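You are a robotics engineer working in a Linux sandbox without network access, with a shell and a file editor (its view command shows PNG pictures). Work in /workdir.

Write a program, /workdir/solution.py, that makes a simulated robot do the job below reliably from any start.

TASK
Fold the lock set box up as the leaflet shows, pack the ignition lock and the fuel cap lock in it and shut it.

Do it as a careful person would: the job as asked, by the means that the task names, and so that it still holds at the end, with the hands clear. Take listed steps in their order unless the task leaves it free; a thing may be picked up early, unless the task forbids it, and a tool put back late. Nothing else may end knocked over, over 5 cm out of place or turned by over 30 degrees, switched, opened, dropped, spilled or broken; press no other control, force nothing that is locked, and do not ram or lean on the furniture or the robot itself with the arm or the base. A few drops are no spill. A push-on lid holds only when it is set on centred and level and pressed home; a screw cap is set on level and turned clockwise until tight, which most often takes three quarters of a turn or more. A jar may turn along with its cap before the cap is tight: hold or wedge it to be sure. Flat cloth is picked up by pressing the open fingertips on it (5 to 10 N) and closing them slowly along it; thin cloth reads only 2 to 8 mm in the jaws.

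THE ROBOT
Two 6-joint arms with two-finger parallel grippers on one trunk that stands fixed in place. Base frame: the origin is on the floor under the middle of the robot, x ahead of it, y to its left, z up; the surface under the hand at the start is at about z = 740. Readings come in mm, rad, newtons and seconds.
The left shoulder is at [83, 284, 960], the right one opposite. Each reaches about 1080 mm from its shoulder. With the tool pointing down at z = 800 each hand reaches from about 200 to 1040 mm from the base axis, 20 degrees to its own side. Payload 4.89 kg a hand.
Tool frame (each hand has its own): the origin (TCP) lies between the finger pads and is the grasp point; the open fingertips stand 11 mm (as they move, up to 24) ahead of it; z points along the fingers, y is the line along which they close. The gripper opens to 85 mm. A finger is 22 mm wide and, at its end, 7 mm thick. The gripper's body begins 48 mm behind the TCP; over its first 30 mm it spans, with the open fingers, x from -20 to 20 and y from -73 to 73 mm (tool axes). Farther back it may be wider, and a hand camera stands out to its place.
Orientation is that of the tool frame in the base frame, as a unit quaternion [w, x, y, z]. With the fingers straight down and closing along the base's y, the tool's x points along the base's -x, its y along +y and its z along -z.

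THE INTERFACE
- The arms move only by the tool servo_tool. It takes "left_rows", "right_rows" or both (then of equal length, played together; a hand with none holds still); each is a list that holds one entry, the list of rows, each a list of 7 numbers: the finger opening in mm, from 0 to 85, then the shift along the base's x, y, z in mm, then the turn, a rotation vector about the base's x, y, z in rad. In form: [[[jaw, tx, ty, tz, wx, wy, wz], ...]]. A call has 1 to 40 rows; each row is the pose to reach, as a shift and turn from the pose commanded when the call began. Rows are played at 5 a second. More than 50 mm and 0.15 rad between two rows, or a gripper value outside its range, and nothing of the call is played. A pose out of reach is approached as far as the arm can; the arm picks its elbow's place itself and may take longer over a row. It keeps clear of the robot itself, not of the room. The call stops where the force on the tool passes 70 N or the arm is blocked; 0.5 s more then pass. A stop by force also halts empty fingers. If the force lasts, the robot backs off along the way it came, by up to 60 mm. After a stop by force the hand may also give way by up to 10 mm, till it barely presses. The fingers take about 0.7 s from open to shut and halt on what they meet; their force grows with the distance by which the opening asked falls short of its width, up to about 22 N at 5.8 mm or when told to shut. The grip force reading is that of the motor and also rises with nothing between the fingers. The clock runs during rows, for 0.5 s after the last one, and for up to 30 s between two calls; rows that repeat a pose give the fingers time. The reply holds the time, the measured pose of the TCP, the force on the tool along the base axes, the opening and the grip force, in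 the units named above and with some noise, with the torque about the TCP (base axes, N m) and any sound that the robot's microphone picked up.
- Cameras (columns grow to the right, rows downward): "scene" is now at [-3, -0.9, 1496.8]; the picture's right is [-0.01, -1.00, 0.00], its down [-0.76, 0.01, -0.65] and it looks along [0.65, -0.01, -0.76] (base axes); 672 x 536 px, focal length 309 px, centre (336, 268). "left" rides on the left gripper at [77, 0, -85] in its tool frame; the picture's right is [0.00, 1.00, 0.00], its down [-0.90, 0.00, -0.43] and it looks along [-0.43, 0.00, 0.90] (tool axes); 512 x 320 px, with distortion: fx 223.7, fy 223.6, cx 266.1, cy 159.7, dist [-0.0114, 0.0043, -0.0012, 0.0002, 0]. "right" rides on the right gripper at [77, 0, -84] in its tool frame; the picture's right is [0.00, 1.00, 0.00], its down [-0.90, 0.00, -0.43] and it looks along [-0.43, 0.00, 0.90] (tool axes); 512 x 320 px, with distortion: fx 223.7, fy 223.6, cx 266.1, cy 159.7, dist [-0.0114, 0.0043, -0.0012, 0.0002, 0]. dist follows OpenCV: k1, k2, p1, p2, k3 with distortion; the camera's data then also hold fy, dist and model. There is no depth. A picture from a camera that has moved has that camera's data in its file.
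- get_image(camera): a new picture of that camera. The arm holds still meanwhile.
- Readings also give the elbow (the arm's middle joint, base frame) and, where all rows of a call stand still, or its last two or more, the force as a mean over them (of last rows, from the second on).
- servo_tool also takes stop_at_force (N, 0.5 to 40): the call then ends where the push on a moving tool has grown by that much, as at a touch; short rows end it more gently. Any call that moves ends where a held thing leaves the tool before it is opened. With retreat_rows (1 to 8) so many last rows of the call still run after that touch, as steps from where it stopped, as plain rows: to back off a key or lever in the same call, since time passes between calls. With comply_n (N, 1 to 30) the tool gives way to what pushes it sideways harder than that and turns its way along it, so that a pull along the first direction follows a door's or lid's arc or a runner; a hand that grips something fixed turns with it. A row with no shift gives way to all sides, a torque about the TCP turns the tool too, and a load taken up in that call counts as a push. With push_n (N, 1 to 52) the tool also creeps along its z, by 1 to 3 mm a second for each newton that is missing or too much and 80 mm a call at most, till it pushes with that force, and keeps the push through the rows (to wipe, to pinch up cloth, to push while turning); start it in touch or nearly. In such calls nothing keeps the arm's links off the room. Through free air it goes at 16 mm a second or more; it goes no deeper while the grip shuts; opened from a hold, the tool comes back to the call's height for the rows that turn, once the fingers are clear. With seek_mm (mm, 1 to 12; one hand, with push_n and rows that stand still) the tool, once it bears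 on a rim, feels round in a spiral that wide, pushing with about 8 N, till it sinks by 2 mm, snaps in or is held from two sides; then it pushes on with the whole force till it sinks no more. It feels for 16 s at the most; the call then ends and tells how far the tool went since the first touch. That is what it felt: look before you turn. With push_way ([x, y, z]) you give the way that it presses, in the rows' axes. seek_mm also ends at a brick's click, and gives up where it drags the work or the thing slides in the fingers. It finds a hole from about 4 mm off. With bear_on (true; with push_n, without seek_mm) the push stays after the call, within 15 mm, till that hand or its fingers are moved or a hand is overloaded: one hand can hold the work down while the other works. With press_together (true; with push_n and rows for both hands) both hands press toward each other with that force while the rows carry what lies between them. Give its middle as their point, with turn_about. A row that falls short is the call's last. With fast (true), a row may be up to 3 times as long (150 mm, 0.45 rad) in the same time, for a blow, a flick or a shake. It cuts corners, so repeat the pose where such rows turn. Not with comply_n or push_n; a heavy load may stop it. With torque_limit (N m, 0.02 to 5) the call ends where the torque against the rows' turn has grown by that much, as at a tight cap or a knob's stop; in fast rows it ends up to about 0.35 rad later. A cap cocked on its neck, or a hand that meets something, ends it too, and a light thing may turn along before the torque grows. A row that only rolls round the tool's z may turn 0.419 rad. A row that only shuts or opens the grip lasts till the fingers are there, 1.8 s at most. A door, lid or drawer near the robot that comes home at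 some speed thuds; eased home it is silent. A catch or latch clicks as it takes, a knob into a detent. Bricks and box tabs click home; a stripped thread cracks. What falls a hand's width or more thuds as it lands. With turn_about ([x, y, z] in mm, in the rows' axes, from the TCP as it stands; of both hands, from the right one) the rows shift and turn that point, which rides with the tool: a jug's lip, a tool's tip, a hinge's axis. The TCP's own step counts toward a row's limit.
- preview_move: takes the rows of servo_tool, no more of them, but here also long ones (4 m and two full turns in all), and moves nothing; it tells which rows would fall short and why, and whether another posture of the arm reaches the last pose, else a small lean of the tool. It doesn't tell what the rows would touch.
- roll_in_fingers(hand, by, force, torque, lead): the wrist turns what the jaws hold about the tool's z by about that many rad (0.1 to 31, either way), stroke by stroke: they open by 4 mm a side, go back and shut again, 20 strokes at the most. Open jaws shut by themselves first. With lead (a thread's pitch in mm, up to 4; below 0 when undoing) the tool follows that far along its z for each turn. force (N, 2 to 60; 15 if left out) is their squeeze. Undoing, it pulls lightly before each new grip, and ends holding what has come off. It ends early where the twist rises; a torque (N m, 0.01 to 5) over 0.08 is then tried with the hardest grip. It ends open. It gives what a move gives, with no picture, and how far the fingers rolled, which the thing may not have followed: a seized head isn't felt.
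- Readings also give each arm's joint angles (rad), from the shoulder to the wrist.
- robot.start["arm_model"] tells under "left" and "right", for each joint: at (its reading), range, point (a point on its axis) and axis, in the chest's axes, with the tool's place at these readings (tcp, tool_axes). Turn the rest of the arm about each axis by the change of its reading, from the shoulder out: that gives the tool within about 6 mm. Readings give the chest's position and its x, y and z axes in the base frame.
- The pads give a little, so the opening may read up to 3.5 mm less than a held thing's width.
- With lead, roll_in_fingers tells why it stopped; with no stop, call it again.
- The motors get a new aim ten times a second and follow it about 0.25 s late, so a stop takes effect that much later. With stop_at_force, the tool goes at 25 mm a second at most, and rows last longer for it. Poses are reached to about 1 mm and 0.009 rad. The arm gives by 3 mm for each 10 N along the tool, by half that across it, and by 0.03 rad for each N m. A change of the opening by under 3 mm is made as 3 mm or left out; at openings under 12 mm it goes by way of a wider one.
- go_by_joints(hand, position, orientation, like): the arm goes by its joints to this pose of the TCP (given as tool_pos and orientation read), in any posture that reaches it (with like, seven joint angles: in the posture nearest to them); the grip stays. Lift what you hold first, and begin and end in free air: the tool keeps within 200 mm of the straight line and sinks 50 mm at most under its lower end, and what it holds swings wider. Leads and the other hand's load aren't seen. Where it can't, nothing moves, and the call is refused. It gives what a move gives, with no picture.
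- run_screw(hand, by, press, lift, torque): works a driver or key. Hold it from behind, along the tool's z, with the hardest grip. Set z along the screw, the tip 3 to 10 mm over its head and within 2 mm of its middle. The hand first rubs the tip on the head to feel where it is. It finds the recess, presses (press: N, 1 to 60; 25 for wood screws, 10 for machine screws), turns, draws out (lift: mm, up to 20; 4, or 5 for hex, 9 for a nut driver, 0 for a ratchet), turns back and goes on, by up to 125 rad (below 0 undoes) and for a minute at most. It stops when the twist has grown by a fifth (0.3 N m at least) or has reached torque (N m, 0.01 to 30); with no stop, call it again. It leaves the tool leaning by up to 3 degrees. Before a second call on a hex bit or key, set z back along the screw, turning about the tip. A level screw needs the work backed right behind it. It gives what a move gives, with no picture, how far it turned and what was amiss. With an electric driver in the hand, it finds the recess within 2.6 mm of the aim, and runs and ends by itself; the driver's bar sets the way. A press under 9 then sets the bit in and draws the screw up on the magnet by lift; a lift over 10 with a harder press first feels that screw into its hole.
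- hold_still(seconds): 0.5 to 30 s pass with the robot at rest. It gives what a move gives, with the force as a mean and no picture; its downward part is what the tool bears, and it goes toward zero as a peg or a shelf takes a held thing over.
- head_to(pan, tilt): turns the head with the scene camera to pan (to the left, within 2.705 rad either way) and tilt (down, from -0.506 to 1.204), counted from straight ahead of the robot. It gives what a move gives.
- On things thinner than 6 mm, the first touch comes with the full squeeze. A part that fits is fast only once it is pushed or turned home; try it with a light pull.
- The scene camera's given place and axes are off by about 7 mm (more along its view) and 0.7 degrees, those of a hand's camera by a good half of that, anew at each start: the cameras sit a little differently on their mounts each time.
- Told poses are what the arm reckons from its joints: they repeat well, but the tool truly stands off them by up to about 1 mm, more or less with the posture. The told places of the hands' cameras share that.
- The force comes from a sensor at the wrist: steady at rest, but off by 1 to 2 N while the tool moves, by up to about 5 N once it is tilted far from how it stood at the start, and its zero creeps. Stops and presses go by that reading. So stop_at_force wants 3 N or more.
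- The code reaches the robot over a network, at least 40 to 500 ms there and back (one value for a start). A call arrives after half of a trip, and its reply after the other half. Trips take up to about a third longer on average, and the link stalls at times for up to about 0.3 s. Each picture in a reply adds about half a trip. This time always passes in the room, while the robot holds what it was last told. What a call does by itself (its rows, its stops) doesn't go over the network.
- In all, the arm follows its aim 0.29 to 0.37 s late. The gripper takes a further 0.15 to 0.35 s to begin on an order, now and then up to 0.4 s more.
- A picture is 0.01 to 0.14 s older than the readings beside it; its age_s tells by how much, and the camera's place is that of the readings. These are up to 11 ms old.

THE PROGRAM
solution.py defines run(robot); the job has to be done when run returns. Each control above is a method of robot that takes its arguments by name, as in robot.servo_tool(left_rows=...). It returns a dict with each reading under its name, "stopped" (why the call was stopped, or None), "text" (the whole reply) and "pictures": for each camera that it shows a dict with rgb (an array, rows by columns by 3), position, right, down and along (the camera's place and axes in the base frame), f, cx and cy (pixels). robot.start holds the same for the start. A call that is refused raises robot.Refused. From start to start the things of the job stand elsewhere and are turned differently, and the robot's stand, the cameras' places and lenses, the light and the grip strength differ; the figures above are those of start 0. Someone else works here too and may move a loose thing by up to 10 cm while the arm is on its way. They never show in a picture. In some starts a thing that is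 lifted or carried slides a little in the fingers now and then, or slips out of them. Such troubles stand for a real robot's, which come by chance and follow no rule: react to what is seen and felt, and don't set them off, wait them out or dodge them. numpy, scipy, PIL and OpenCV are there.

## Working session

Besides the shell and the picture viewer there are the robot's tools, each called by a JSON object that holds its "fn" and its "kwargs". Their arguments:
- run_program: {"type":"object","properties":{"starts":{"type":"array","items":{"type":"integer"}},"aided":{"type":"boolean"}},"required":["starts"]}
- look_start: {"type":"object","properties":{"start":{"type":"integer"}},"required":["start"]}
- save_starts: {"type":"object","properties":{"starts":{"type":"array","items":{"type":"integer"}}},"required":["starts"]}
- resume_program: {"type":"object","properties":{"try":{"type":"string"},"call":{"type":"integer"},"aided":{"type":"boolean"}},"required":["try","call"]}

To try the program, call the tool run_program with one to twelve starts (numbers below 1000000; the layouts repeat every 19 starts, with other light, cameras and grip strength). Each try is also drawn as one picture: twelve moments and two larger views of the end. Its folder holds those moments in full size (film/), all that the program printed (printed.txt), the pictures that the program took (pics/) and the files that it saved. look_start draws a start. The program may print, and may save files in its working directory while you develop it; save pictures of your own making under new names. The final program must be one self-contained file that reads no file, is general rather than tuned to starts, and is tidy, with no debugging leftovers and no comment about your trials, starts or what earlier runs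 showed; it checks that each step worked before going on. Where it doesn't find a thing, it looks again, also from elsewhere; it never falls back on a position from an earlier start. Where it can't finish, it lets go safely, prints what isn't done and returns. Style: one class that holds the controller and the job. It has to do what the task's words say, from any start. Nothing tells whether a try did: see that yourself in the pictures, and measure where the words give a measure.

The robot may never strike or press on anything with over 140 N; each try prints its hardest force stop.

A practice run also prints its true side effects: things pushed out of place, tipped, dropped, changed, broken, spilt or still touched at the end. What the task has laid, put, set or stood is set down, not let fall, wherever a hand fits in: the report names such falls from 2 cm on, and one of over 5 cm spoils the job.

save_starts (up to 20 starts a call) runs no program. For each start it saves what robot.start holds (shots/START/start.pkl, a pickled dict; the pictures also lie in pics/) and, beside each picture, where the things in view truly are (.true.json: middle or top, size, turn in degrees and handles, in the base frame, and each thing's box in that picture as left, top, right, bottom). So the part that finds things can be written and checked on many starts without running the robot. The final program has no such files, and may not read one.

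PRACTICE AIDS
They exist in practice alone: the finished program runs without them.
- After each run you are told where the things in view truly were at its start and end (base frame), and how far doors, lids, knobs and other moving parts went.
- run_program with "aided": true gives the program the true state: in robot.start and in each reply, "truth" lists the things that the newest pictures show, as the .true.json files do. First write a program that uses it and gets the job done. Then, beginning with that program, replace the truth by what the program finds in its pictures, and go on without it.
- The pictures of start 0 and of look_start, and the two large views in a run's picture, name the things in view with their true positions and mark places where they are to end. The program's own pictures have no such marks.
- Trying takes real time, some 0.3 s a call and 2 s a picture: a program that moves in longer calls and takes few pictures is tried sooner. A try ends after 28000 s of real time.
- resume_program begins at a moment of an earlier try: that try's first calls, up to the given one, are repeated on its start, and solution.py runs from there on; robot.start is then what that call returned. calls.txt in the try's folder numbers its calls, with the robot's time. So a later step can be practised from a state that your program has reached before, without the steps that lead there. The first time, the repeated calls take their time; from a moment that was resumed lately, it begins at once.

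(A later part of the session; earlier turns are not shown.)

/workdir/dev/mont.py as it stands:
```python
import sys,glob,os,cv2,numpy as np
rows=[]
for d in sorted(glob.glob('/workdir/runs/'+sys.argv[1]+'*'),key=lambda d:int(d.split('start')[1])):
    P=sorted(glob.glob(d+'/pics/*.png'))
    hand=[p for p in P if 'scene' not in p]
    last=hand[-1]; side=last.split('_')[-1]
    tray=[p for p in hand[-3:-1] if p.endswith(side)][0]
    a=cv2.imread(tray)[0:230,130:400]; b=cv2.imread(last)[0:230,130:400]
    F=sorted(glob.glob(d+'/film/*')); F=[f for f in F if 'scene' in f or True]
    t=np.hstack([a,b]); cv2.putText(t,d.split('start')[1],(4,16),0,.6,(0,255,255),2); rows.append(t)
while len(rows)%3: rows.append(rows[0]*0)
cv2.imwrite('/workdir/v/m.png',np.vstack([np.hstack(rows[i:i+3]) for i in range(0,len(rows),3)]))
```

View /workdir/v/m.png

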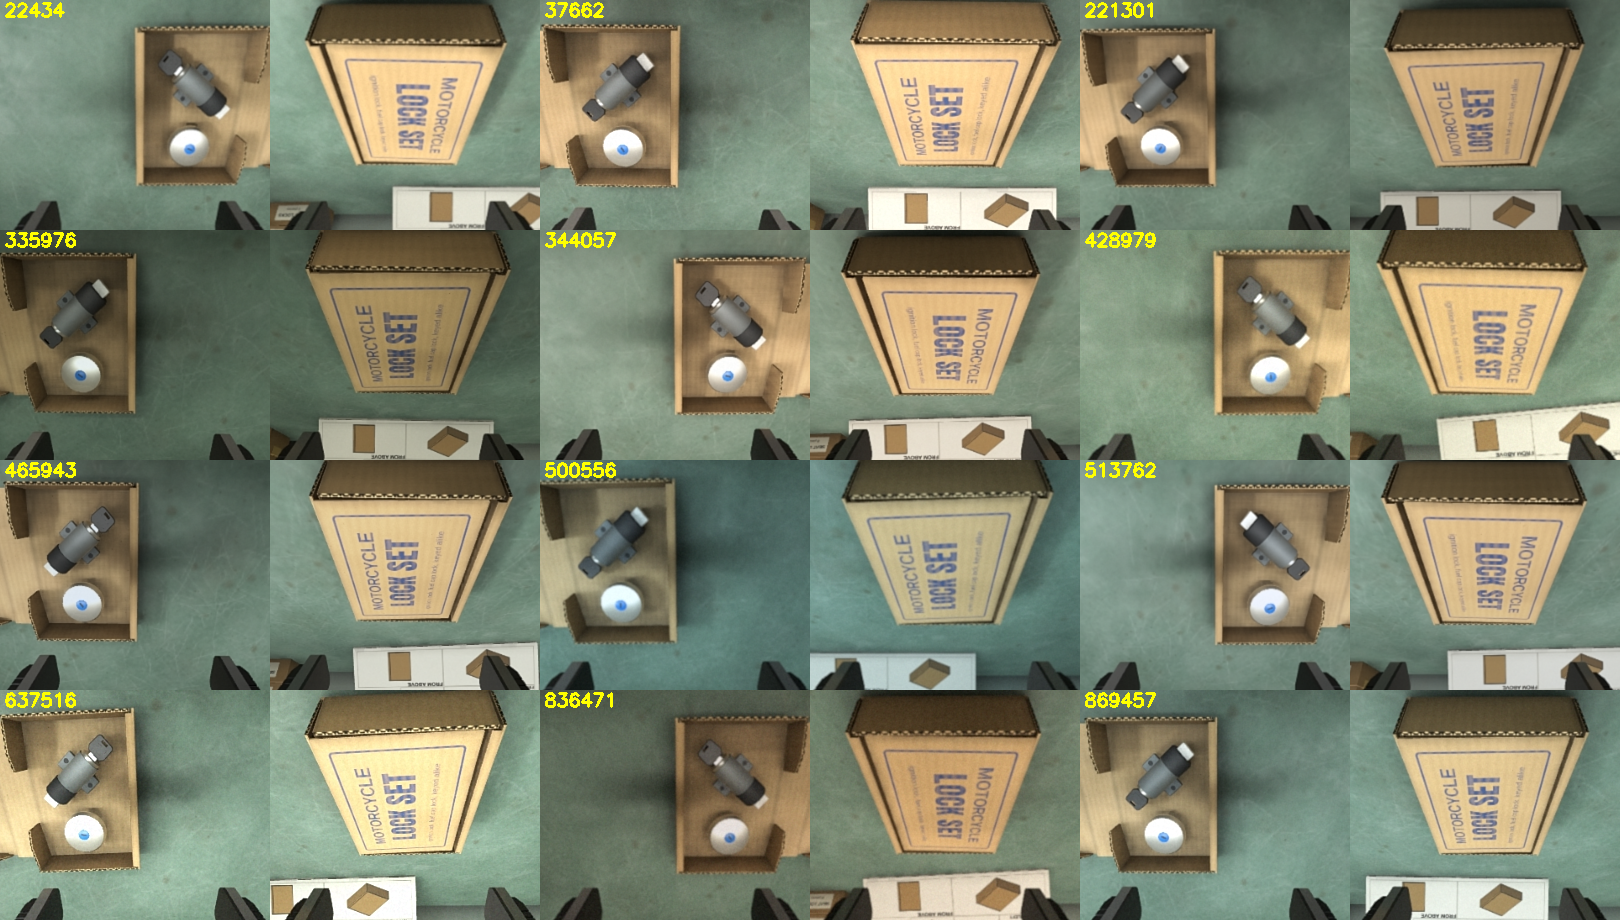

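{"fn": "run_program", "kwargs": {"starts": [701018,436326,236600,598921,604378,211375,509306,469923,654463,936249,27434,13933]}}

```text
start 701018: the program ran to its end; ended at 685 s after 315 calls; force stops 0; side effects: none; picture: runs/068_start701018/film.png
truly, at the start (base frame, mm): lock set box middle [788.0, -20.0, 741.0], turned 134.0 degrees; ignition lock middle [646.0, -370.0, 757.0], turned -46.0 degrees; lock set box inside top [787.0, -21.0, 743.0], turned 134.0 degrees; fuel cap lock middle [718.0, 238.0, 756.0], turned -120.0 degrees; lock set box right side middle [707.0, 63.0, 741.0], turned to 0.0 degrees (shut 90.0, open 0.0); lock set box right back ear middle [641.0, -3.0, 741.0], turned to 0.0 degrees (shut 90.0, open 0.0); lock set box right front ear middle [775.0, 129.0, 741.0], turned to -0.0 degrees (shut 90.0, open 0.0); lock set box left lid wing middle [730.0, -224.0, 741.0], turned to 0.0 degrees (shut 90.0, open 0.0); lock set box lid flap middle [599.0, -205.0, 741.0], turned to 0.0 degrees (shut 90.0, open 0.0); lock set box right lid wing middle [583.0, -74.0, 741.0], turned to 0.0 degrees (shut 90.0, open 0.0); lock set box lid middle [659.0, -147.0, 741.0], turned to -0.0 degrees (shut 90.0, open 0.0); lock set box back wall middle [722.0, -85.0, 741.0], turned to -0.0 degrees (shut 90.0, open 0.0); lock set box left back ear middle [803.0, -167.0, 741.0], turned to 0.0 degrees (shut 90.0, open 0.0); lock set box front wall middle [855.0, 45.0, 741.0], turned to -0.0 degrees (shut 90.0, open 0.0); lock set box wall top middle [874.0, 65.0, 741.0], turned to -0.0 degrees (shut 90.0, open 0.0); lock set box inner wall middle [894.0, 83.0, 741.0], turned to 0.0 degrees (shut 90.0, open 0.0)
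truly, at the end (base frame, mm): 
truly, parts that move: lock set box right side turns from 90 (shut) to 0 (open) degrees: 0 at the start, 0 to 141.2 on the way, 89.3 at the end; lock set box right back ear turns from 90 (shut) to 0 (open) degrees: 0 at the start, -13.9 to 145.7 on the way, 89.6 at the end; lock set box right front ear turns from 90 (shut) to 0 (open) degrees: -0 at the start, -14 to 144.6 on the way, 89.6 at the end; lock set box left lid wing turns from 90 (shut) to 0 (open) degrees: 0 at the start, 0 to 158.4 on the way, 94.5 at the end; lock set box lid flap turns from 90 (shut) to 0 (open) degrees: 0 at the start, 0 to 107.7 on the way, 89.1 at the end; lock set box right lid wing turns from 90 (shut) to 0 (open) degrees: 0 at the start, 0 to 158.5 on the way, 94.5 at the end; lock set box lid turns from 90 (shut) to 0 (open) degrees: -0 at the start, -0.2 to 91.1 on the way, 91.1 at the end; lock set box back wall turns from 90 (shut) to 0 (open) degrees: -0 at the start, -1.1 to 90.5 on the way, 89.8 at the end
The box is folded, both locks are in it and its lid is shut.

start 436326: the program ran to its end; ended at 734 s after 317 calls; force stops 0; side effects: none; picture: runs/068_start436326/film.png
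truly, at the start (base frame, mm): lock set box middle [705.0, -118.0, 741.0], turned 148.0 degrees; ignition lock middle [736.0, -415.0, 757.0], turned -36.0 degrees; lock set box inside top [704.0, -119.0, 743.0], turned 148.0 degrees; fuel cap lock middle [779.0, 209.0, 756.0], turned 71.0 degrees; lock set box left lid wing middle [698.0, -330.0, 741.0], turned to 0.0 degrees (shut 90.0, open 0.0); lock set box lid flap middle [566.0, -343.0, 741.0], turned to 0.0 degrees (shut 90.0, open 0.0); lock set box right front ear middle [656.0, 24.0, 741.0], turned to -0.0 degrees (shut 90.0, open 0.0); lock set box lid middle [610.0, -272.0, 741.0], turned to -0.0 degrees (shut 90.0, open 0.0); lock set box right side middle [606.0, -57.0, 741.0], turned to 0.0 degrees (shut 90.0, open 0.0); lock set box left back ear middle [754.0, -257.0, 741.0], turned to 0.0 degrees (shut 90.0, open 0.0); lock set box back wall middle [656.0, -197.0, 741.0], turned to -0.0 degrees (shut 90.0, open 0.0); lock set box wall top middle [768.0, -15.0, 741.0], turned to -0.0 degrees (shut 90.0, open 0.0); lock set box right back ear middle [558.0, -136.0, 741.0], turned to 0.0 degrees (shut 90.0, open 0.0); lock set box inner wall middle [782.0, 8.0, 741.0], turned to -0.0 degrees (shut 90.0, open 0.0); lock set box front wall middle [753.0, -38.0, 741.0], turned to -0.0 degrees (shut 90.0, open 0.0); lock set box right lid wing middle [519.0, -220.0, 741.0], turned to 0.0 degrees (shut 90.0, open 0.0)
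truly, at the end (base frame, mm): lock set box middle [710.0, 29.0, 741.0], turned 180.0 degrees
truly, parts that move: lock set box left lid wing turns from 90 (shut) to 0 (open) degrees: 0 at the start, 0 to 160 on the way, 95.4 at the end; lock set box lid flap turns from 90 (shut) to 0 (open) degrees: 0 at the start, 0 to 110 on the way, 88.4 at the end; lock set box right front ear turns from 90 (shut) to 0 (open) degrees: -0 at the start, -14.9 to 145.9 on the way, 89.6 at the end; lock set box lid turns from 90 (shut) to 0 (open) degrees: -0 at the start, -0.2 to 91.6 on the way, 91.6 at the end; lock set box right side turns from 90 (shut) to 0 (open) degrees: 0 at the start, -0.1 to 141.7 on the way, 90.1 at the end; lock set box left back ear turns from 90 (shut) to 0 (open) degrees: 0 at the start, -14.6 to 144.1 on the way, 89.5 at the end; lock set box back wall turns from 90 (shut) to 0 (open) degrees: -0 at the start, -1.1 to 90.5 on the way, 89.5 at the end; lock set box wall top turns from 90 (shut) to 0 (open) degrees: -0 at the start, -0 to 91.2 on the way, 89.5 at the end
The box is folded, both locks are in it and its lid is shut.

start 236600: the program ran to its end; ended at 648 s after 297 calls; force stops 0; side effects: none; picture: runs/068_start236600/film.png
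truly, at the start (base frame, mm): lock set box middle [650.0, -9.0, 741.0], turned -35.0 degrees; ignition lock middle [658.0, -343.0, 757.0], turned -42.0 degrees; lock set box inside top [651.0, -7.0, 743.0], turned -35.0 degrees; fuel cap lock middle [565.0, 228.0, 756.0], turned -18.0 degrees; lock set box left lid wing middle [669.0, 202.0, 741.0], turned to 0.0 degrees (shut 90.0, open 0.0); lock set box left back ear middle [608.0, 133.0, 741.0], turned to 0.0 degrees (shut 90.0, open 0.0); lock set box lid middle [753.0, 140.0, 741.0], turned to -0.0 degrees (shut 90.0, open 0.0); lock set box lid flap middle [801.0, 209.0, 741.0], turned to 0.0 degrees (shut 90.0, open 0.0); lock set box back wall middle [703.0, 68.0, 741.0], turned to -0.0 degrees (shut 90.0, open 0.0); lock set box left side middle [555.0, 57.0, 741.0], turned to 0.0 degrees (shut 90.0, open 0.0); lock set box right lid wing middle [841.0, 83.0, 741.0], turned to 0.0 degrees (shut 90.0, open 0.0); lock set box right back ear middle [798.0, 1.0, 741.0], turned to 0.0 degrees (shut 90.0, open 0.0); lock set box right front ear middle [691.0, -153.0, 741.0], turned to -0.0 degrees (shut 90.0, open 0.0); lock set box left front ear middle [501.0, -21.0, 741.0], turned to -0.0 degrees (shut 90.0, open 0.0); lock set box right side middle [745.0, -75.0, 741.0], turned to 0.0 degrees (shut 90.0, open 0.0); lock set box front wall middle [597.0, -86.0, 741.0], turned to -0.0 degrees (shut 90.0, open 0.0)
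truly, at the end (base frame, mm): lock set box middle [612.0, -49.0, 741.0], turned 0.0 degrees; ignition lock middle [581.0, -47.0, 760.0], turned 49.0 degrees; lock set box inside top [612.0, -48.0, 743.0], turned 0.0 degrees; fuel cap lock middle [658.0, -49.0, 759.0], turned -19.0 degrees
truly, parts that move: lock set box left lid wing turns from 90 (shut) to 0 (open) degrees: 0 at the start, 0 to 157.1 on the way, 93.6 at the end; lock set box left back ear turns from 90 (shut) to 0 (open) degrees: 0 at the start, -18.4 to 145 on the way, 89.5 at the end; lock set box lid turns from 90 (shut) to 0 (open) degrees: -0 at the start, -0.3 to 92.5 on the way, 92.5 at the end; lock set box lid flap turns from 90 (shut) to 0 (open) degrees: 0 at the start, 0 to 108.1 on the way, 87.5 at the end; lock set box back wall turns from 90 (shut) to 0 (open) degrees: -0 at the start, -0.9 to 90.5 on the way, 88.7 at the end; lock set box left side turns from 90 (shut) to 0 (open) degrees: 0 at the start, 0 to 142.7 on the way, 89.5 at the end; lock set box right lid wing turns from 90 (shut) to 0 (open) degrees: 0 at the start, 0 to 158.5 on the way, 94.6 at the end; lock set box right back ear turns from 90 (shut) to 0 (open) degrees: 0 at the start, -14.7 to 145.7 on the way, 89.5 at the end
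The box is folded, both locks are in it and its lid is shut.

start 598921: the program ran to its end; ended at 704 s after 324 calls; force stops 0; side effects: none; picture: runs/068_start598921/film.png
truly, at the start (base frame, mm): lock set box middle [649.0, 43.0, 741.0], turned 104.0 degrees; ignition lock middle [607.0, -321.0, 757.0], turned 24.0 degrees; lock set box inside top [647.0, 43.0, 743.0], turned 104.0 degrees; fuel cap lock middle [855.0, 232.0, 756.0], turned -100.0 degrees; lock set box left lid wing middle [497.0, -104.0, 741.0], turned to 0.0 degrees (shut 90.0, open 0.0); lock set box left back ear middle [588.0, -92.0, 741.0], turned to 0.0 degrees (shut 90.0, open 0.0); lock set box right front ear middle [712.0, 179.0, 741.0], turned to 0.0 degrees (shut 90.0, open 0.0); lock set box right side middle [620.0, 155.0, 741.0], turned to 0.0 degrees (shut 90.0, open 0.0); lock set box left side middle [678.0, -69.0, 741.0], turned to -0.0 degrees (shut 90.0, open 0.0); lock set box lid middle [473.0, -2.0, 741.0], turned to -0.0 degrees (shut 90.0, open 0.0); lock set box back wall middle [559.0, 20.0, 741.0], turned to 0.0 degrees (shut 90.0, open 0.0); lock set box lid flap middle [392.0, -23.0, 741.0], turned to -0.0 degrees (shut 90.0, open 0.0); lock set box right back ear middle [530.0, 132.0, 741.0], turned to 0.0 degrees (shut 90.0, open 0.0); lock set box front wall middle [739.0, 66.0, 741.0], turned to -0.0 degrees (shut 90.0, open 0.0); lock set box wall top middle [766.0, 73.0, 741.0], turned to 0.0 degrees (shut 90.0, open 0.0); lock set box left front ear middle [770.0, -45.0, 741.0], turned to -0.0 degrees (shut 90.0, open 0.0)
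truly, at the end (base frame, mm): lock set box middle [665.0, 44.0, 741.0], turned 177.0 degrees
truly, parts that move: lock set box left lid wing turns from 90 (shut) to 0 (open) degrees: 0 at the start, 0 to 159.8 on the way, 95.3 at the end; lock set box left back ear turns from 90 (shut) to 0 (open) degrees: 0 at the start, -14.9 to 143.5 on the way, 89.4 at the end; lock set box right front ear turns from 90 (shut) to 0 (open) degrees: 0 at the start, -16.9 to 147.1 on the way, 89.6 at the end; lock set box right side turns from 90 (shut) to 0 (open) degrees: 0 at the start, 0 to 142.1 on the way, 89.5 at the end; lock set box left side turns from 90 (shut) to 0 (open) degrees: -0 at the start, -0 to 141.7 on the way, 89.5 at the end; lock set box lid turns from 90 (shut) to 0 (open) degrees: -0 at the start, -0.2 to 94 on the way, 94 at the end; lock set box back wall turns from 90 (shut) to 0 (open) degrees: 0 at the start, -1 to 90.5 on the way, 87.6 at the end; lock set box lid flap turns from 90 (shut) to 0 (open) degrees: -0 at the start, -0 to 105.9 on the way, 85.7 at the end
The ignition lock has slipped out of the fingers and has to be picked up again.
The ignition lock has slipped out of the fingers and has to be picked up again.
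The box is folded, both locks are in it and its lid is shut.

start 604378: the program ran to its end; ended at 677 s after 268 calls; force stops 0; side effects: none; picture: runs/068_start604378/film.png
truly, at the start (base frame, mm): lock set box middle [797.0, 0.0, 741.0], turned -20.0 degrees; ignition lock middle [836.0, -291.0, 757.0], turned -60.0 degrees; lock set box inside top [798.0, 1.0, 743.0], turned -20.0 degrees; fuel cap lock middle [777.0, 355.0, 756.0], turned -130.0 degrees; lock set box left lid wing middle [763.0, 209.0, 741.0], turned to 0.0 degrees (shut 90.0, open 0.0); lock set box left back ear middle [721.0, 127.0, 741.0], turned to 0.0 degrees (shut 90.0, open 0.0); lock set box left side middle [689.0, 40.0, 741.0], turned to 0.0 degrees (shut 90.0, open 0.0); lock set box lid middle [860.0, 170.0, 741.0], turned to -0.0 degrees (shut 90.0, open 0.0); lock set box lid flap middle [889.0, 248.0, 741.0], turned to 0.0 degrees (shut 90.0, open 0.0); lock set box back wall middle [830.0, 87.0, 741.0], turned to -0.0 degrees (shut 90.0, open 0.0); lock set box left front ear middle [656.0, -49.0, 741.0], turned to -0.0 degrees (shut 90.0, open 0.0); lock set box right lid wing middle [960.0, 136.0, 741.0], turned to 0.0 degrees (shut 90.0, open 0.0)
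truly, at the end (base frame, mm): lock set box middle [709.0, -50.0, 741.0], turned 0.0 degrees; ignition lock middle [678.0, -47.0, 760.0], turned 49.0 degrees; lock set box inside top [709.0, -48.0, 743.0], turned 0.0 degrees; fuel cap lock middle [756.0, -49.0, 759.0], turned -129.0 degrees
truly, parts that move: lock set box left lid wing turns from 90 (shut) to 0 (open) degrees: 0 at the start, 0 to 158.4 on the way, 94.5 at the end; lock set box left back ear turns from 90 (shut) to 0 (open) degrees: 0 at the start, -17.3 to 146.2 on the way, 89.6 at the end; lock set box left side turns from 90 (shut) to 0 (open) degrees: 0 at the start, 0 to 142.3 on the way, 90.4 at the end; lock set box lid turns from 90 (shut) to 0 (open) degrees: -0 at the start, -0.2 to 91.6 on the way, 91.6 at the end; lock set box lid flap turns from 90 (shut) to 0 (open) degrees: 0 at the start, 0 to 109.7 on the way, 88.5 at the end; lock set box back wall turns from 90 (shut) to 0 (open) degrees: -0 at the start, -1.2 to 90.5 on the way, 89.6 at the end; lock set box left front ear turns from 90 (shut) to 0 (open) degrees: -0 at the start, -17.4 to 146.2 on the way, 89.6 at the end; lock set box right lid wing turns from 90 (shut) to 0 (open) degrees: 0 at the start, 0 to 160.3 on the way, 95.7 at the end
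The box is folded, both locks are in it and its lid is shut.

start 211375: the program ran to its end; ended at 632 s after 266 calls; force stops 0; side effects: none; picture: runs/068_start211375/film.png
truly, at the start (base frame, mm): lock set box middle [642.0, 36.0, 741.0], turned -38.0 degrees; ignition lock middle [626.0, -381.0, 757.0], turned 118.0 degrees; lock set box inside top [643.0, 37.0, 743.0], turned -38.0 degrees; fuel cap lock middle [712.0, 395.0, 756.0], turned 177.0 degrees; lock set box inner wall middle [550.0, -80.0, 741.0], turned to 0.0 degrees (shut 90.0, open 0.0); lock set box left back ear middle [609.0, 180.0, 741.0], turned to 0.0 degrees (shut 90.0, open 0.0); lock set box left side middle [551.0, 108.0, 741.0], turned to 0.0 degrees (shut 90.0, open 0.0); lock set box wall top middle [567.0, -59.0, 741.0], turned to -0.0 degrees (shut 90.0, open 0.0); lock set box front wall middle [584.0, -37.0, 741.0], turned to -0.0 degrees (shut 90.0, open 0.0); lock set box right front ear middle [674.0, -110.0, 741.0], turned to -0.0 degrees (shut 90.0, open 0.0); lock set box left lid wing middle [674.0, 245.0, 741.0], turned to 0.0 degrees (shut 90.0, open 0.0); lock set box left front ear middle [493.0, 33.0, 741.0], turned to -0.0 degrees (shut 90.0, open 0.0); lock set box back wall middle [700.0, 109.0, 741.0], turned to -0.0 degrees (shut 90.0, open 0.0); lock set box lid middle [755.0, 178.0, 741.0], turned to -0.0 degrees (shut 90.0, open 0.0); lock set box right side middle [733.0, -36.0, 741.0], turned to 0.0 degrees (shut 90.0, open 0.0); lock set box lid flap middle [807.0, 243.0, 741.0], turned to 0.0 degrees (shut 90.0, open 0.0)
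truly, at the end (base frame, mm): lock set box middle [609.0, -69.0, 741.0], turned 0.0 degrees; ignition lock middle [577.0, -63.0, 760.0], turned -131.0 degrees; lock set box inside top [609.0, -67.0, 743.0], turned 0.0 degrees; fuel cap lock middle [655.0, -66.0, 759.0], turned 177.0 degrees
truly, parts that move: lock set box inner wall turns from 90 (shut) to 0 (open) degrees: 0 at the start, -0.1 to 122.9 on the way, 94.7 at the end; lock set box left back ear turns from 90 (shut) to 0 (open) degrees: 0 at the start, -17.3 to 148.9 on the way, 89.5 at the end; lock set box left side turns from 90 (shut) to 0 (open) degrees: 0 at the start, 0 to 142.3 on the way, 89.8 at the end; lock set box wall top turns from 90 (shut) to 0 (open) degrees: -0 at the start, -0 to 84.8 on the way, 84.4 at the end; lock set box front wall turns from 90 (shut) to 0 (open) degrees: -0 at the start, -0 to 90.7 on the way, 89.4 at the end; lock set box right front ear turns from 90 (shut) to 0 (open) degrees: -0 at the start, -13.9 to 143.4 on the way, 89.6 at the end; lock set box left lid wing turns from 90 (shut) to 0 (open) degrees: 0 at the start, 0 to 158.2 on the way, 94.4 at the end; lock set box left front ear turns from 90 (shut) to 0 (open) degrees: -0 at the start, -17.3 to 146.3 on the way, 89.6 at the end
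The box is folded, both locks are in it and its lid is shut.

start 509306: the program ran to its end; ended at 765 s after 301 calls; force stops 0; side effects: none; picture: runs/068_start509306/film.png
truly, at the start (base frame, mm): lock set box middle [788.0, 115.0, 741.0], turned 159.0 degrees; ignition lock middle [897.0, -140.0, 757.0], turned 26.0 degrees; lock set box inside top [787.0, 114.0, 743.0], turned 159.0 degrees; fuel cap lock middle [658.0, 448.0, 756.0], turned 36.0 degrees; lock set box right front ear middle [715.0, 246.0, 741.0], turned to -0.0 degrees (shut 90.0, open 0.0); lock set box right side middle [680.0, 157.0, 741.0], turned to 0.0 degrees (shut 90.0, open 0.0); lock set box right lid wing middle [623.0, -18.0, 741.0], turned to 0.0 degrees (shut 90.0, open 0.0); lock set box lid flap middle [691.0, -131.0, 741.0], turned to 0.0 degrees (shut 90.0, open 0.0); lock set box lid middle [722.0, -54.0, 741.0], turned to -0.0 degrees (shut 90.0, open 0.0); lock set box inner wall middle [842.0, 253.0, 741.0], turned to 0.0 degrees (shut 90.0, open 0.0); lock set box wall top middle [832.0, 228.0, 741.0], turned to -0.0 degrees (shut 90.0, open 0.0); lock set box front wall middle [822.0, 202.0, 741.0], turned to -0.0 degrees (shut 90.0, open 0.0); lock set box right back ear middle [646.0, 71.0, 741.0], turned to 0.0 degrees (shut 90.0, open 0.0); lock set box back wall middle [754.0, 28.0, 741.0], turned to -0.0 degrees (shut 90.0, open 0.0); lock set box left lid wing middle [818.0, -95.0, 741.0], turned to 0.0 degrees (shut 90.0, open 0.0)
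truly, at the end (base frame, mm): lock set box middle [710.0, 67.0, 741.0], turned 180.0 degrees
truly, parts that move: lock set box right front ear turns from 90 (shut) to 0 (open) degrees: -0 at the start, -16.6 to 147.2 on the way, 89.6 at the end; lock set box right side turns from 90 (shut) to 0 (open) degrees: 0 at the start, 0 to 142 on the way, 89.4 at the end; lock set box right lid wing turns from 90 (shut) to 0 (open) degrees: 0 at the start, 0 to 158.3 on the way, 94.5 at the end; lock set box lid flap turns from 90 (shut) to 0 (open) degrees: 0 at the start, 0 to 107.4 on the way, 87.6 at the end; lock set box lid turns from 90 (shut) to 0 (open) degrees: -0 at the start, -0.2 to 92.3 on the way, 92.3 at the end; lock set box inner wall turns from 90 (shut) to 0 (open) degrees: 0 at the start, -0.4 to 122.8 on the way, 94.2 at the end; lock set box wall top turns from 90 (shut) to 0 (open) degrees: -0 at the start, -0 to 85.3 on the way, 84.9 at the end; lock set box front wall turns from 90 (shut) to 0 (open) degrees: -0 at the start, -0 to 90.5 on the way, 89.4 at the end
The box is folded, both locks are in it and its lid is shut.

start 469923: the program ran to its end; ended at 668 s after 300 calls; force stops 0; side effects: none; picture: runs/068_start469923/film.png
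truly, at the start (base frame, mm): lock set box middle [724.0, -208.0, 741.0], turned 15.0 degrees; ignition lock middle [570.0, -396.0, 757.0], turned -73.0 degrees; lock set box inside top [724.0, -206.0, 743.0], turned 15.0 degrees; fuel cap lock middle [746.0, 198.0, 756.0], turned -143.0 degrees; lock set box left front ear middle [638.0, -329.0, 741.0], turned to -0.0 degrees (shut 90.0, open 0.0); lock set box left side middle [613.0, -238.0, 741.0], turned to 0.0 degrees (shut 90.0, open 0.0); lock set box inner wall middle [763.0, -350.0, 741.0], turned to 0.0 degrees (shut 90.0, open 0.0); lock set box wall top middle [756.0, -324.0, 741.0], turned to -0.0 degrees (shut 90.0, open 0.0); lock set box lid flap middle [656.0, 48.0, 741.0], turned to 0.0 degrees (shut 90.0, open 0.0); lock set box front wall middle [749.0, -298.0, 741.0], turned to -0.0 degrees (shut 90.0, open 0.0); lock set box left lid wing middle [575.0, -57.0, 741.0], turned to 0.0 degrees (shut 90.0, open 0.0); lock set box lid middle [677.0, -33.0, 741.0], turned to -0.0 degrees (shut 90.0, open 0.0); lock set box left back ear middle [589.0, -148.0, 741.0], turned to 0.0 degrees (shut 90.0, open 0.0); lock set box right lid wing middle [778.0, -3.0, 741.0], turned to 0.0 degrees (shut 90.0, open 0.0); lock set box back wall middle [700.0, -118.0, 741.0], turned to -0.0 degrees (shut 90.0, open 0.0); lock set box right front ear middle [861.0, -269.0, 741.0], turned to -0.0 degrees (shut 90.0, open 0.0)
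truly, at the end (base frame, mm): lock set box middle [615.0, -71.0, 741.0], turned 0.0 degrees; ignition lock middle [582.0, -68.0, 760.0], turned 49.0 degrees; lock set box inside top [615.0, -70.0, 743.0], turned 0.0 degrees; fuel cap lock middle [661.0, -70.0, 759.0], turned -144.0 degrees
truly, parts that move: lock set box left front ear turns from 90 (shut) to 0 (open) degrees: -0 at the start, -17.2 to 146.2 on the way, 89.6 at the end; lock set box left side turns from 90 (shut) to 0 (open) degrees: 0 at the start, 0 to 142.2 on the way, 90.1 at the end; lock set box inner wall turns from 90 (shut) to 0 (open) degrees: 0 at the start, -0.1 to 121.5 on the way, 90.3 at the end; lock set box wall top turns from 90 (shut) to 0 (open) degrees: -0 at the start, -0 to 90.6 on the way, 88.9 at the end; lock set box lid flap turns from 90 (shut) to 0 (open) degrees: 0 at the start, 0 to 109.1 on the way, 87 at the end; lock set box front wall turns from 90 (shut) to 0 (open) degrees: -0 at the start, -0 to 90.6 on the way, 89.4 at the end; lock set box left lid wing turns from 90 (shut) to 0 (open) degrees: 0 at the start, 0 to 159.4 on the way, 94.9 at the end; lock set box lid turns from 90 (shut) to 0 (open) degrees: -0 at the start, -0.2 to 92.9 on the way, 92.9 at the end
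The box is folded, both locks are in it and its lid is shut.

start 654463: the program ran to its end; ended at 683 s after 279 calls; force stops 0; side effects: none; picture: runs/068_start654463/film.png
truly, at the start (base frame, mm): lock set box middle [775.0, 15.0, 741.0], turned -146.0 degrees; ignition lock middle [678.0, -375.0, 757.0], turned -91.0 degrees; lock set box inside top [776.0, 13.0, 743.0], turned -146.0 degrees; fuel cap lock middle [919.0, 251.0, 756.0], turned 143.0 degrees; lock set box inner wall middle [692.0, 137.0, 741.0], turned to 0.0 degrees (shut 90.0, open 0.0); lock set box right back ear middle [731.0, -127.0, 741.0], turned to 0.0 degrees (shut 90.0, open 0.0); lock set box wall top middle [707.0, 115.0, 741.0], turned to -0.0 degrees (shut 90.0, open 0.0); lock set box right side middle [679.0, -50.0, 741.0], turned to 0.0 degrees (shut 90.0, open 0.0); lock set box front wall middle [722.0, 92.0, 741.0], turned to -0.0 degrees (shut 90.0, open 0.0); lock set box right lid wing middle [790.0, -197.0, 741.0], turned to 0.0 degrees (shut 90.0, open 0.0); lock set box right front ear middle [626.0, 29.0, 741.0], turned to -0.0 degrees (shut 90.0, open 0.0); lock set box left front ear middle [817.0, 158.0, 741.0], turned to -0.0 degrees (shut 90.0, open 0.0); lock set box back wall middle [827.0, -63.0, 741.0], turned to -0.0 degrees (shut 90.0, open 0.0)
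truly, at the end (base frame, mm): 
truly, parts that move: lock set box inner wall turns from 90 (shut) to 0 (open) degrees: 0 at the start, -0.2 to 122.9 on the way, 92 at the end; lock set box right back ear turns from 90 (shut) to 0 (open) degrees: 0 at the start, -14.9 to 146.1 on the way, 89.5 at the end; lock set box wall top turns from 90 (shut) to 0 (open) degrees: -0 at the start, -0 to 88.7 on the way, 87.2 at the end; lock set box right side turns from 90 (shut) to 0 (open) degrees: 0 at the start, 0 to 141.7 on the way, 90.1 at the end; lock set box front wall turns from 90 (shut) to 0 (open) degrees: -0 at the start, -0 to 90.6 on the way, 89.4 at the end; lock set box right lid wing turns from 90 (shut) to 0 (open) degrees: 0 at the start, 0 to 157.5 on the way, 94 at the end; lock set box right front ear turns from 90 (shut) to 0 (open) degrees: -0 at the start, -14.9 to 144.4 on the way, 89.6 at the end; lock set box left front ear turns from 90 (shut) to 0 (open) degrees: -0 at the start, -14.2 to 145.7 on the way, 89.6 at the end
The box is folded, both locks are in it and its lid is shut.

start 936249: the program ran to its end; ended at 622 s after 270 calls; force stops 0; side effects: none; picture: runs/068_start936249/film.png
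truly, at the start (base frame, mm): lock set box middle [702.0, 7.0, 741.0], turned 27.0 degrees; ignition lock middle [724.0, -412.0, 757.0], turned 21.0 degrees; lock set box inside top [701.0, 8.0, 743.0], turned 27.0 degrees; fuel cap lock middle [916.0, 189.0, 756.0], turned -107.0 degrees; lock set box right lid wing middle [712.0, 218.0, 741.0], turned to 0.0 degrees (shut 90.0, open 0.0); lock set box lid flap middle [582.0, 242.0, 741.0], turned to 0.0 degrees (shut 90.0, open 0.0); lock set box lid middle [620.0, 168.0, 741.0], turned to -0.0 degrees (shut 90.0, open 0.0); lock set box right back ear middle [763.0, 142.0, 741.0], turned to 0.0 degrees (shut 90.0, open 0.0); lock set box back wall middle [660.0, 90.0, 741.0], turned to -0.0 degrees (shut 90.0, open 0.0); lock set box left lid wing middle [525.0, 123.0, 741.0], turned to 0.0 degrees (shut 90.0, open 0.0); lock set box left front ear middle [642.0, -131.0, 741.0], turned to -0.0 degrees (shut 90.0, open 0.0); lock set box right side middle [805.0, 59.0, 741.0], turned to 0.0 degrees (shut 90.0, open 0.0); lock set box left back ear middle [557.0, 37.0, 741.0], turned to 0.0 degrees (shut 90.0, open 0.0); lock set box left side middle [599.0, -46.0, 741.0], turned to 0.0 degrees (shut 90.0, open 0.0); lock set box inner wall middle [769.0, -125.0, 741.0], turned to -0.0 degrees (shut 90.0, open 0.0); lock set box wall top middle [757.0, -101.0, 741.0], turned to -0.0 degrees (shut 90.0, open 0.0)
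truly, at the end (base frame, mm): lock set box middle [713.0, -66.0, 741.0], turned 1.0 degrees; ignition lock middle [683.0, -61.0, 760.0], turned 50.0 degrees; lock set box inside top [713.0, -64.0, 743.0], turned 1.0 degrees; fuel cap lock middle [756.0, -63.0, 759.0], turned -106.0 degrees
truly, parts that move: lock set box right lid wing turns from 90 (shut) to 0 (open) degrees: 0 at the start, 0 to 159 on the way, 94.7 at the end; lock set box lid flap turns from 90 (shut) to 0 (open) degrees: 0 at the start, 0 to 104.5 on the way, 85.8 at the end; lock set box lid turns from 90 (shut) to 0 (open) degrees: -0 at the start, -0.3 to 93.9 on the way, 93.9 at the end; lock set box right back ear turns from 90 (shut) to 0 (open) degrees: 0 at the start, -13.7 to 143.5 on the way, 89.4 at the end; lock set box back wall turns from 90 (shut) to 0 (open) degrees: -0 at the start, -1.2 to 90.5 on the way, 87.5 at the end; lock set box left lid wing turns from 90 (shut) to 0 (open) degrees: 0 at the start, 0 to 158.3 on the way, 94.3 at the end; lock set box left front ear turns from 90 (shut) to 0 (open) degrees: -0 at the start, -14.9 to 145.7 on the way, 89.6 at the end; lock set box right side turns from 90 (shut) to 0 (open) degrees: 0 at the start, 0 to 141.1 on the way, 89.4 at the end
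The box is folded, both locks are in it and its lid is shut.

start 27434: the program ran to its end; ended at 741 s after 276 calls; force stops 0; side effects: none; picture: runs/068_start27434/film.png
truly, at the start (base frame, mm): lock set box middle [728.0, -39.0, 741.0], turned -137.0 degrees; ignition lock middle [964.0, -363.0, 757.0], turned -179.0 degrees; lock set box inside top [730.0, -40.0, 743.0], turned -137.0 degrees; fuel cap lock middle [812.0, 322.0, 756.0], turned -117.0 degrees; lock set box inner wall middle [627.0, 69.0, 741.0], turned to 0.0 degrees (shut 90.0, open 0.0); lock set box wall top middle [646.0, 49.0, 741.0], turned to -0.0 degrees (shut 90.0, open 0.0); lock set box front wall middle [665.0, 29.0, 741.0], turned to -0.0 degrees (shut 90.0, open 0.0); lock set box left front ear middle [748.0, 109.0, 741.0], turned to -0.0 degrees (shut 90.0, open 0.0); lock set box right front ear middle [579.0, -49.0, 741.0], turned to -0.0 degrees (shut 90.0, open 0.0); lock set box left side middle [813.0, 40.0, 741.0], turned to 0.0 degrees (shut 90.0, open 0.0); lock set box right side middle [644.0, -118.0, 741.0], turned to 0.0 degrees (shut 90.0, open 0.0)
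truly, at the end (base frame, mm): lock set box middle [709.0, 68.0, 741.0], turned -179.0 degrees
truly, parts that move: lock set box inner wall turns from 90 (shut) to 0 (open) degrees: 0 at the start, -0.1 to 122.8 on the way, 89.3 at the end; lock set box wall top turns from 90 (shut) to 0 (open) degrees: -0 at the start, -0 to 91.5 on the way, 89.8 at the end; lock set box front wall turns from 90 (shut) to 0 (open) degrees: -0 at the start, -0 to 90.6 on the way, 89.4 at the end; lock set box left front ear turns from 90 (shut) to 0 (open) degrees: -0 at the start, -17.4 to 144 on the way, 89.6 at the end; lock set box right front ear turns from 90 (shut) to 0 (open) degrees: -0 at the start, -16.7 to 148.6 on the way, 89.6 at the end; lock set box left side turns from 90 (shut) to 0 (open) degrees: 0 at the start, 0 to 142.3 on the way, 89.5 at the end; lock set box right side turns from 90 (shut) to 0 (open) degrees: 0 at the start, 0 to 142 on the way, 89.9 at the end; lock set box right lid wing turns from 90 (shut) to 0 (open) degrees: 0 at the start, 0 to 158.2 on the way, 94.3 at the end
The box is folded, both locks are in it and its lid is shut.

start 13933: the program ran to its end; ended at 662 s after 291 calls; force stops 0; side effects: none; picture: runs/068_start13933/film.png
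truly, at the start (base frame, mm): lock set box middle [723.0, 126.0, 741.0], turned 171.0 degrees; ignition lock middle [542.0, -135.0, 757.0], turned 62.0 degrees; lock set box inside top [723.0, 125.0, 743.0], turned 171.0 degrees; fuel cap lock middle [822.0, 399.0, 756.0], turned 33.0 degrees; lock set box right lid wing middle [591.0, -39.0, 741.0], turned to 0.0 degrees (shut 90.0, open 0.0); lock set box lid flap middle [682.0, -135.0, 741.0], turned to 0.0 degrees (shut 90.0, open 0.0); lock set box right front ear middle [624.0, 238.0, 741.0], turned to -0.0 degrees (shut 90.0, open 0.0); lock set box inner wall middle [746.0, 272.0, 741.0], turned to 0.0 degrees (shut 90.0, open 0.0); lock set box lid middle [695.0, -53.0, 741.0], turned to -0.0 degrees (shut 90.0, open 0.0); lock set box wall top middle [742.0, 246.0, 741.0], turned to -0.0 degrees (shut 90.0, open 0.0); lock set box front wall middle [738.0, 219.0, 741.0], turned to -0.0 degrees (shut 90.0, open 0.0); lock set box right back ear middle [595.0, 53.0, 741.0], turned to 0.0 degrees (shut 90.0, open 0.0); lock set box back wall middle [709.0, 34.0, 741.0], turned to -0.0 degrees (shut 90.0, open 0.0); lock set box left lid wing middle [798.0, -72.0, 741.0], turned to 0.0 degrees (shut 90.0, open 0.0); lock set box right side middle [609.0, 144.0, 741.0], turned to 0.0 degrees (shut 90.0, open 0.0); lock set box left front ear middle [852.0, 202.0, 741.0], turned to -0.0 degrees (shut 90.0, open 0.0)
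truly, at the end (base frame, mm): 
truly, parts that move: lock set box right lid wing turns from 90 (shut) to 0 (open) degrees: 0 at the start, 0 to 160.9 on the way, 96 at the end; lock set box lid flap turns from 90 (shut) to 0 (open) degrees: 0 at the start, 0 to 107.8 on the way, 85.6 at the end; lock set box right front ear turns from 90 (shut) to 0 (open) degrees: -0 at the start, -18.7 to 146.6 on the way, 89.6 at the end; lock set box inner wall turns from 90 (shut) to 0 (open) degrees: 0 at the start, -0.3 to 122.5 on the way, 90.3 at the end; lock set box lid turns from 90 (shut) to 0 (open) degrees: -0 at the start, -0.2 to 94.1 on the way, 94.1 at the end; lock set box wall top turns from 90 (shut) to 0 (open) degrees: -0 at the start, -0 to 90.5 on the way, 88.8 at the end; lock set box front wall turns from 90 (shut) to 0 (open) degrees: -0 at the start, -0 to 90.6 on the way, 89.4 at the end; lock set box right back ear turns from 90 (shut) to 0 (open) degrees: 0 at the start, -18.7 to 146.3 on the way, 89.4 at the end
The box is folded, both locks are in it and its lid is shut.
```

```bash
cd /workdir && python3 dev/mont.py 068 && cmp solution.py dev/final_v7.py && cmp solution.py runs/068_start13933/solution.py && echo same && python3 - <<'E'
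import ast,re
s=open('/workdir/solution.py').read(); t=ast.parse(s)
names=[n.name for n in ast.walk(t) if isinstance(n,(ast.FunctionDef,ast.ClassDef))]
names+=[x.id for n in t.body if isinstance(n,ast.Assign) for tg in n.targets for x in ast.walk(tg) if isinstance(x,ast.Name)]
names+=[a.asname or a.name for n in t.body if isinstance(n,(ast.Import,ast.ImportFrom)) for a in n.names]
print('unused:',[n for n in set(names) if len(re.findall(r'\b'+n+r'\b',s))<2 and n!='__init__'])
for f in ast.walk(t):
    if isinstance(f,ast.FunctionDef):
        st={x.id for x in ast.walk(f) if isinstance(x,ast.Name) and isinstance(x.ctx,ast.Store)}|{a.arg for a in f.args.args}
        ld={x.id for x in ast.walk(f) if isinstance(x,ast.Name) and isinstance(x.ctx,ast.Load)}
        if st-ld-{'_','self'}: print(f.name,st-ld-{'_','self'})
print('classes',[n.name for n in t.body if isinstance(n,ast.ClassDef)], 'max line',max(map(len,s.split('\n'))))
print(re.findall(r'.*(?:open\(|truth|pickle|json|sleep|trial|practice).*',s))
E
```

```text
same
unused: []
classes ['LockSetPacker'] max line 120
[]
```

View /workdir/v/m.png

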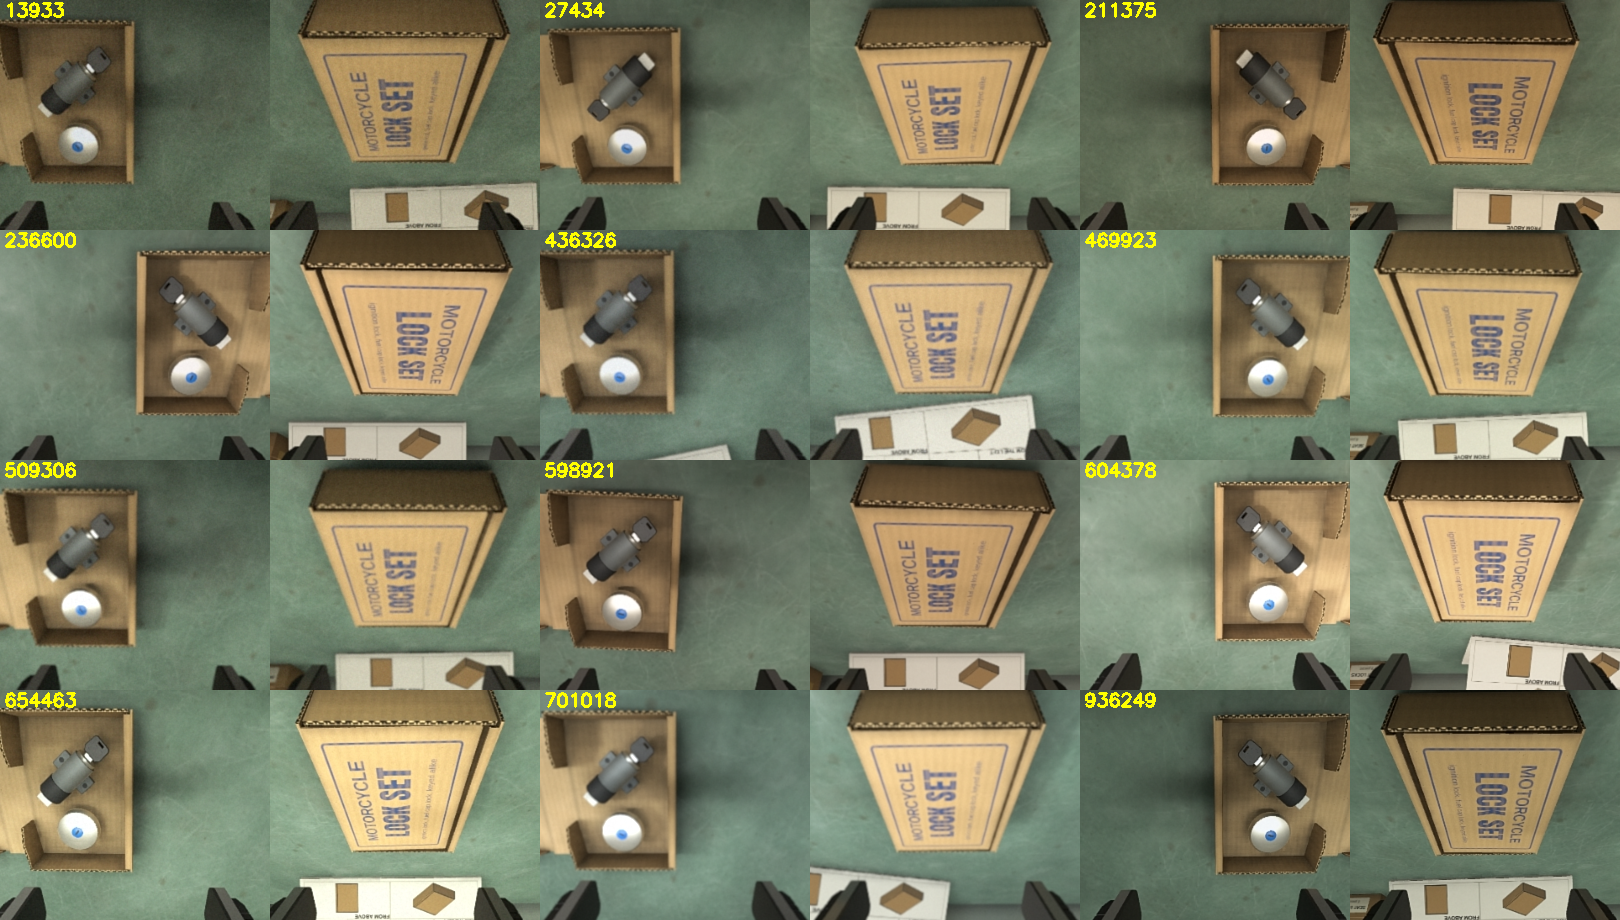

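View /workdir/runs/068_start598921/film.png

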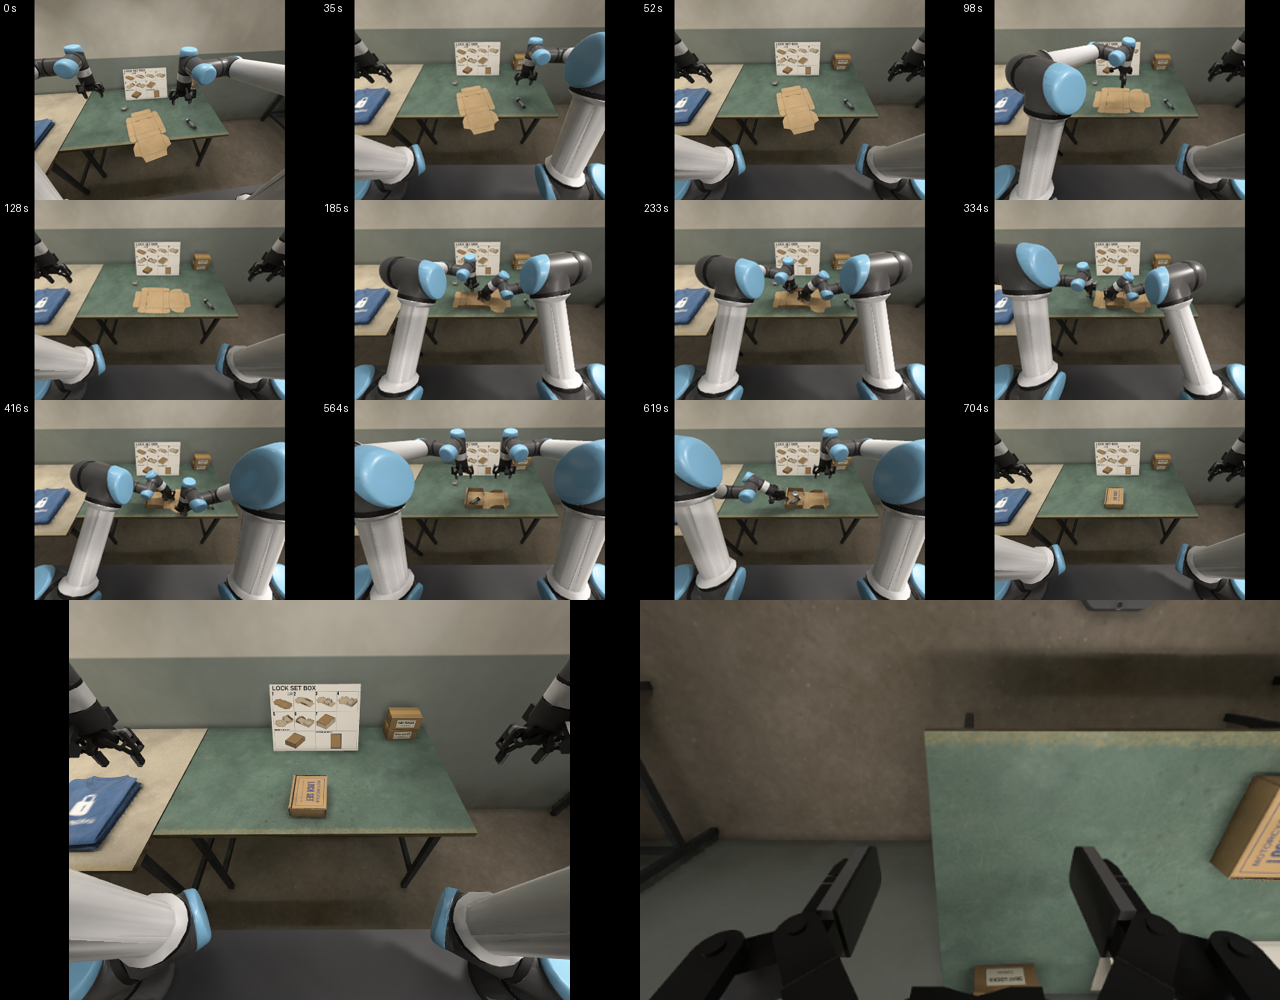

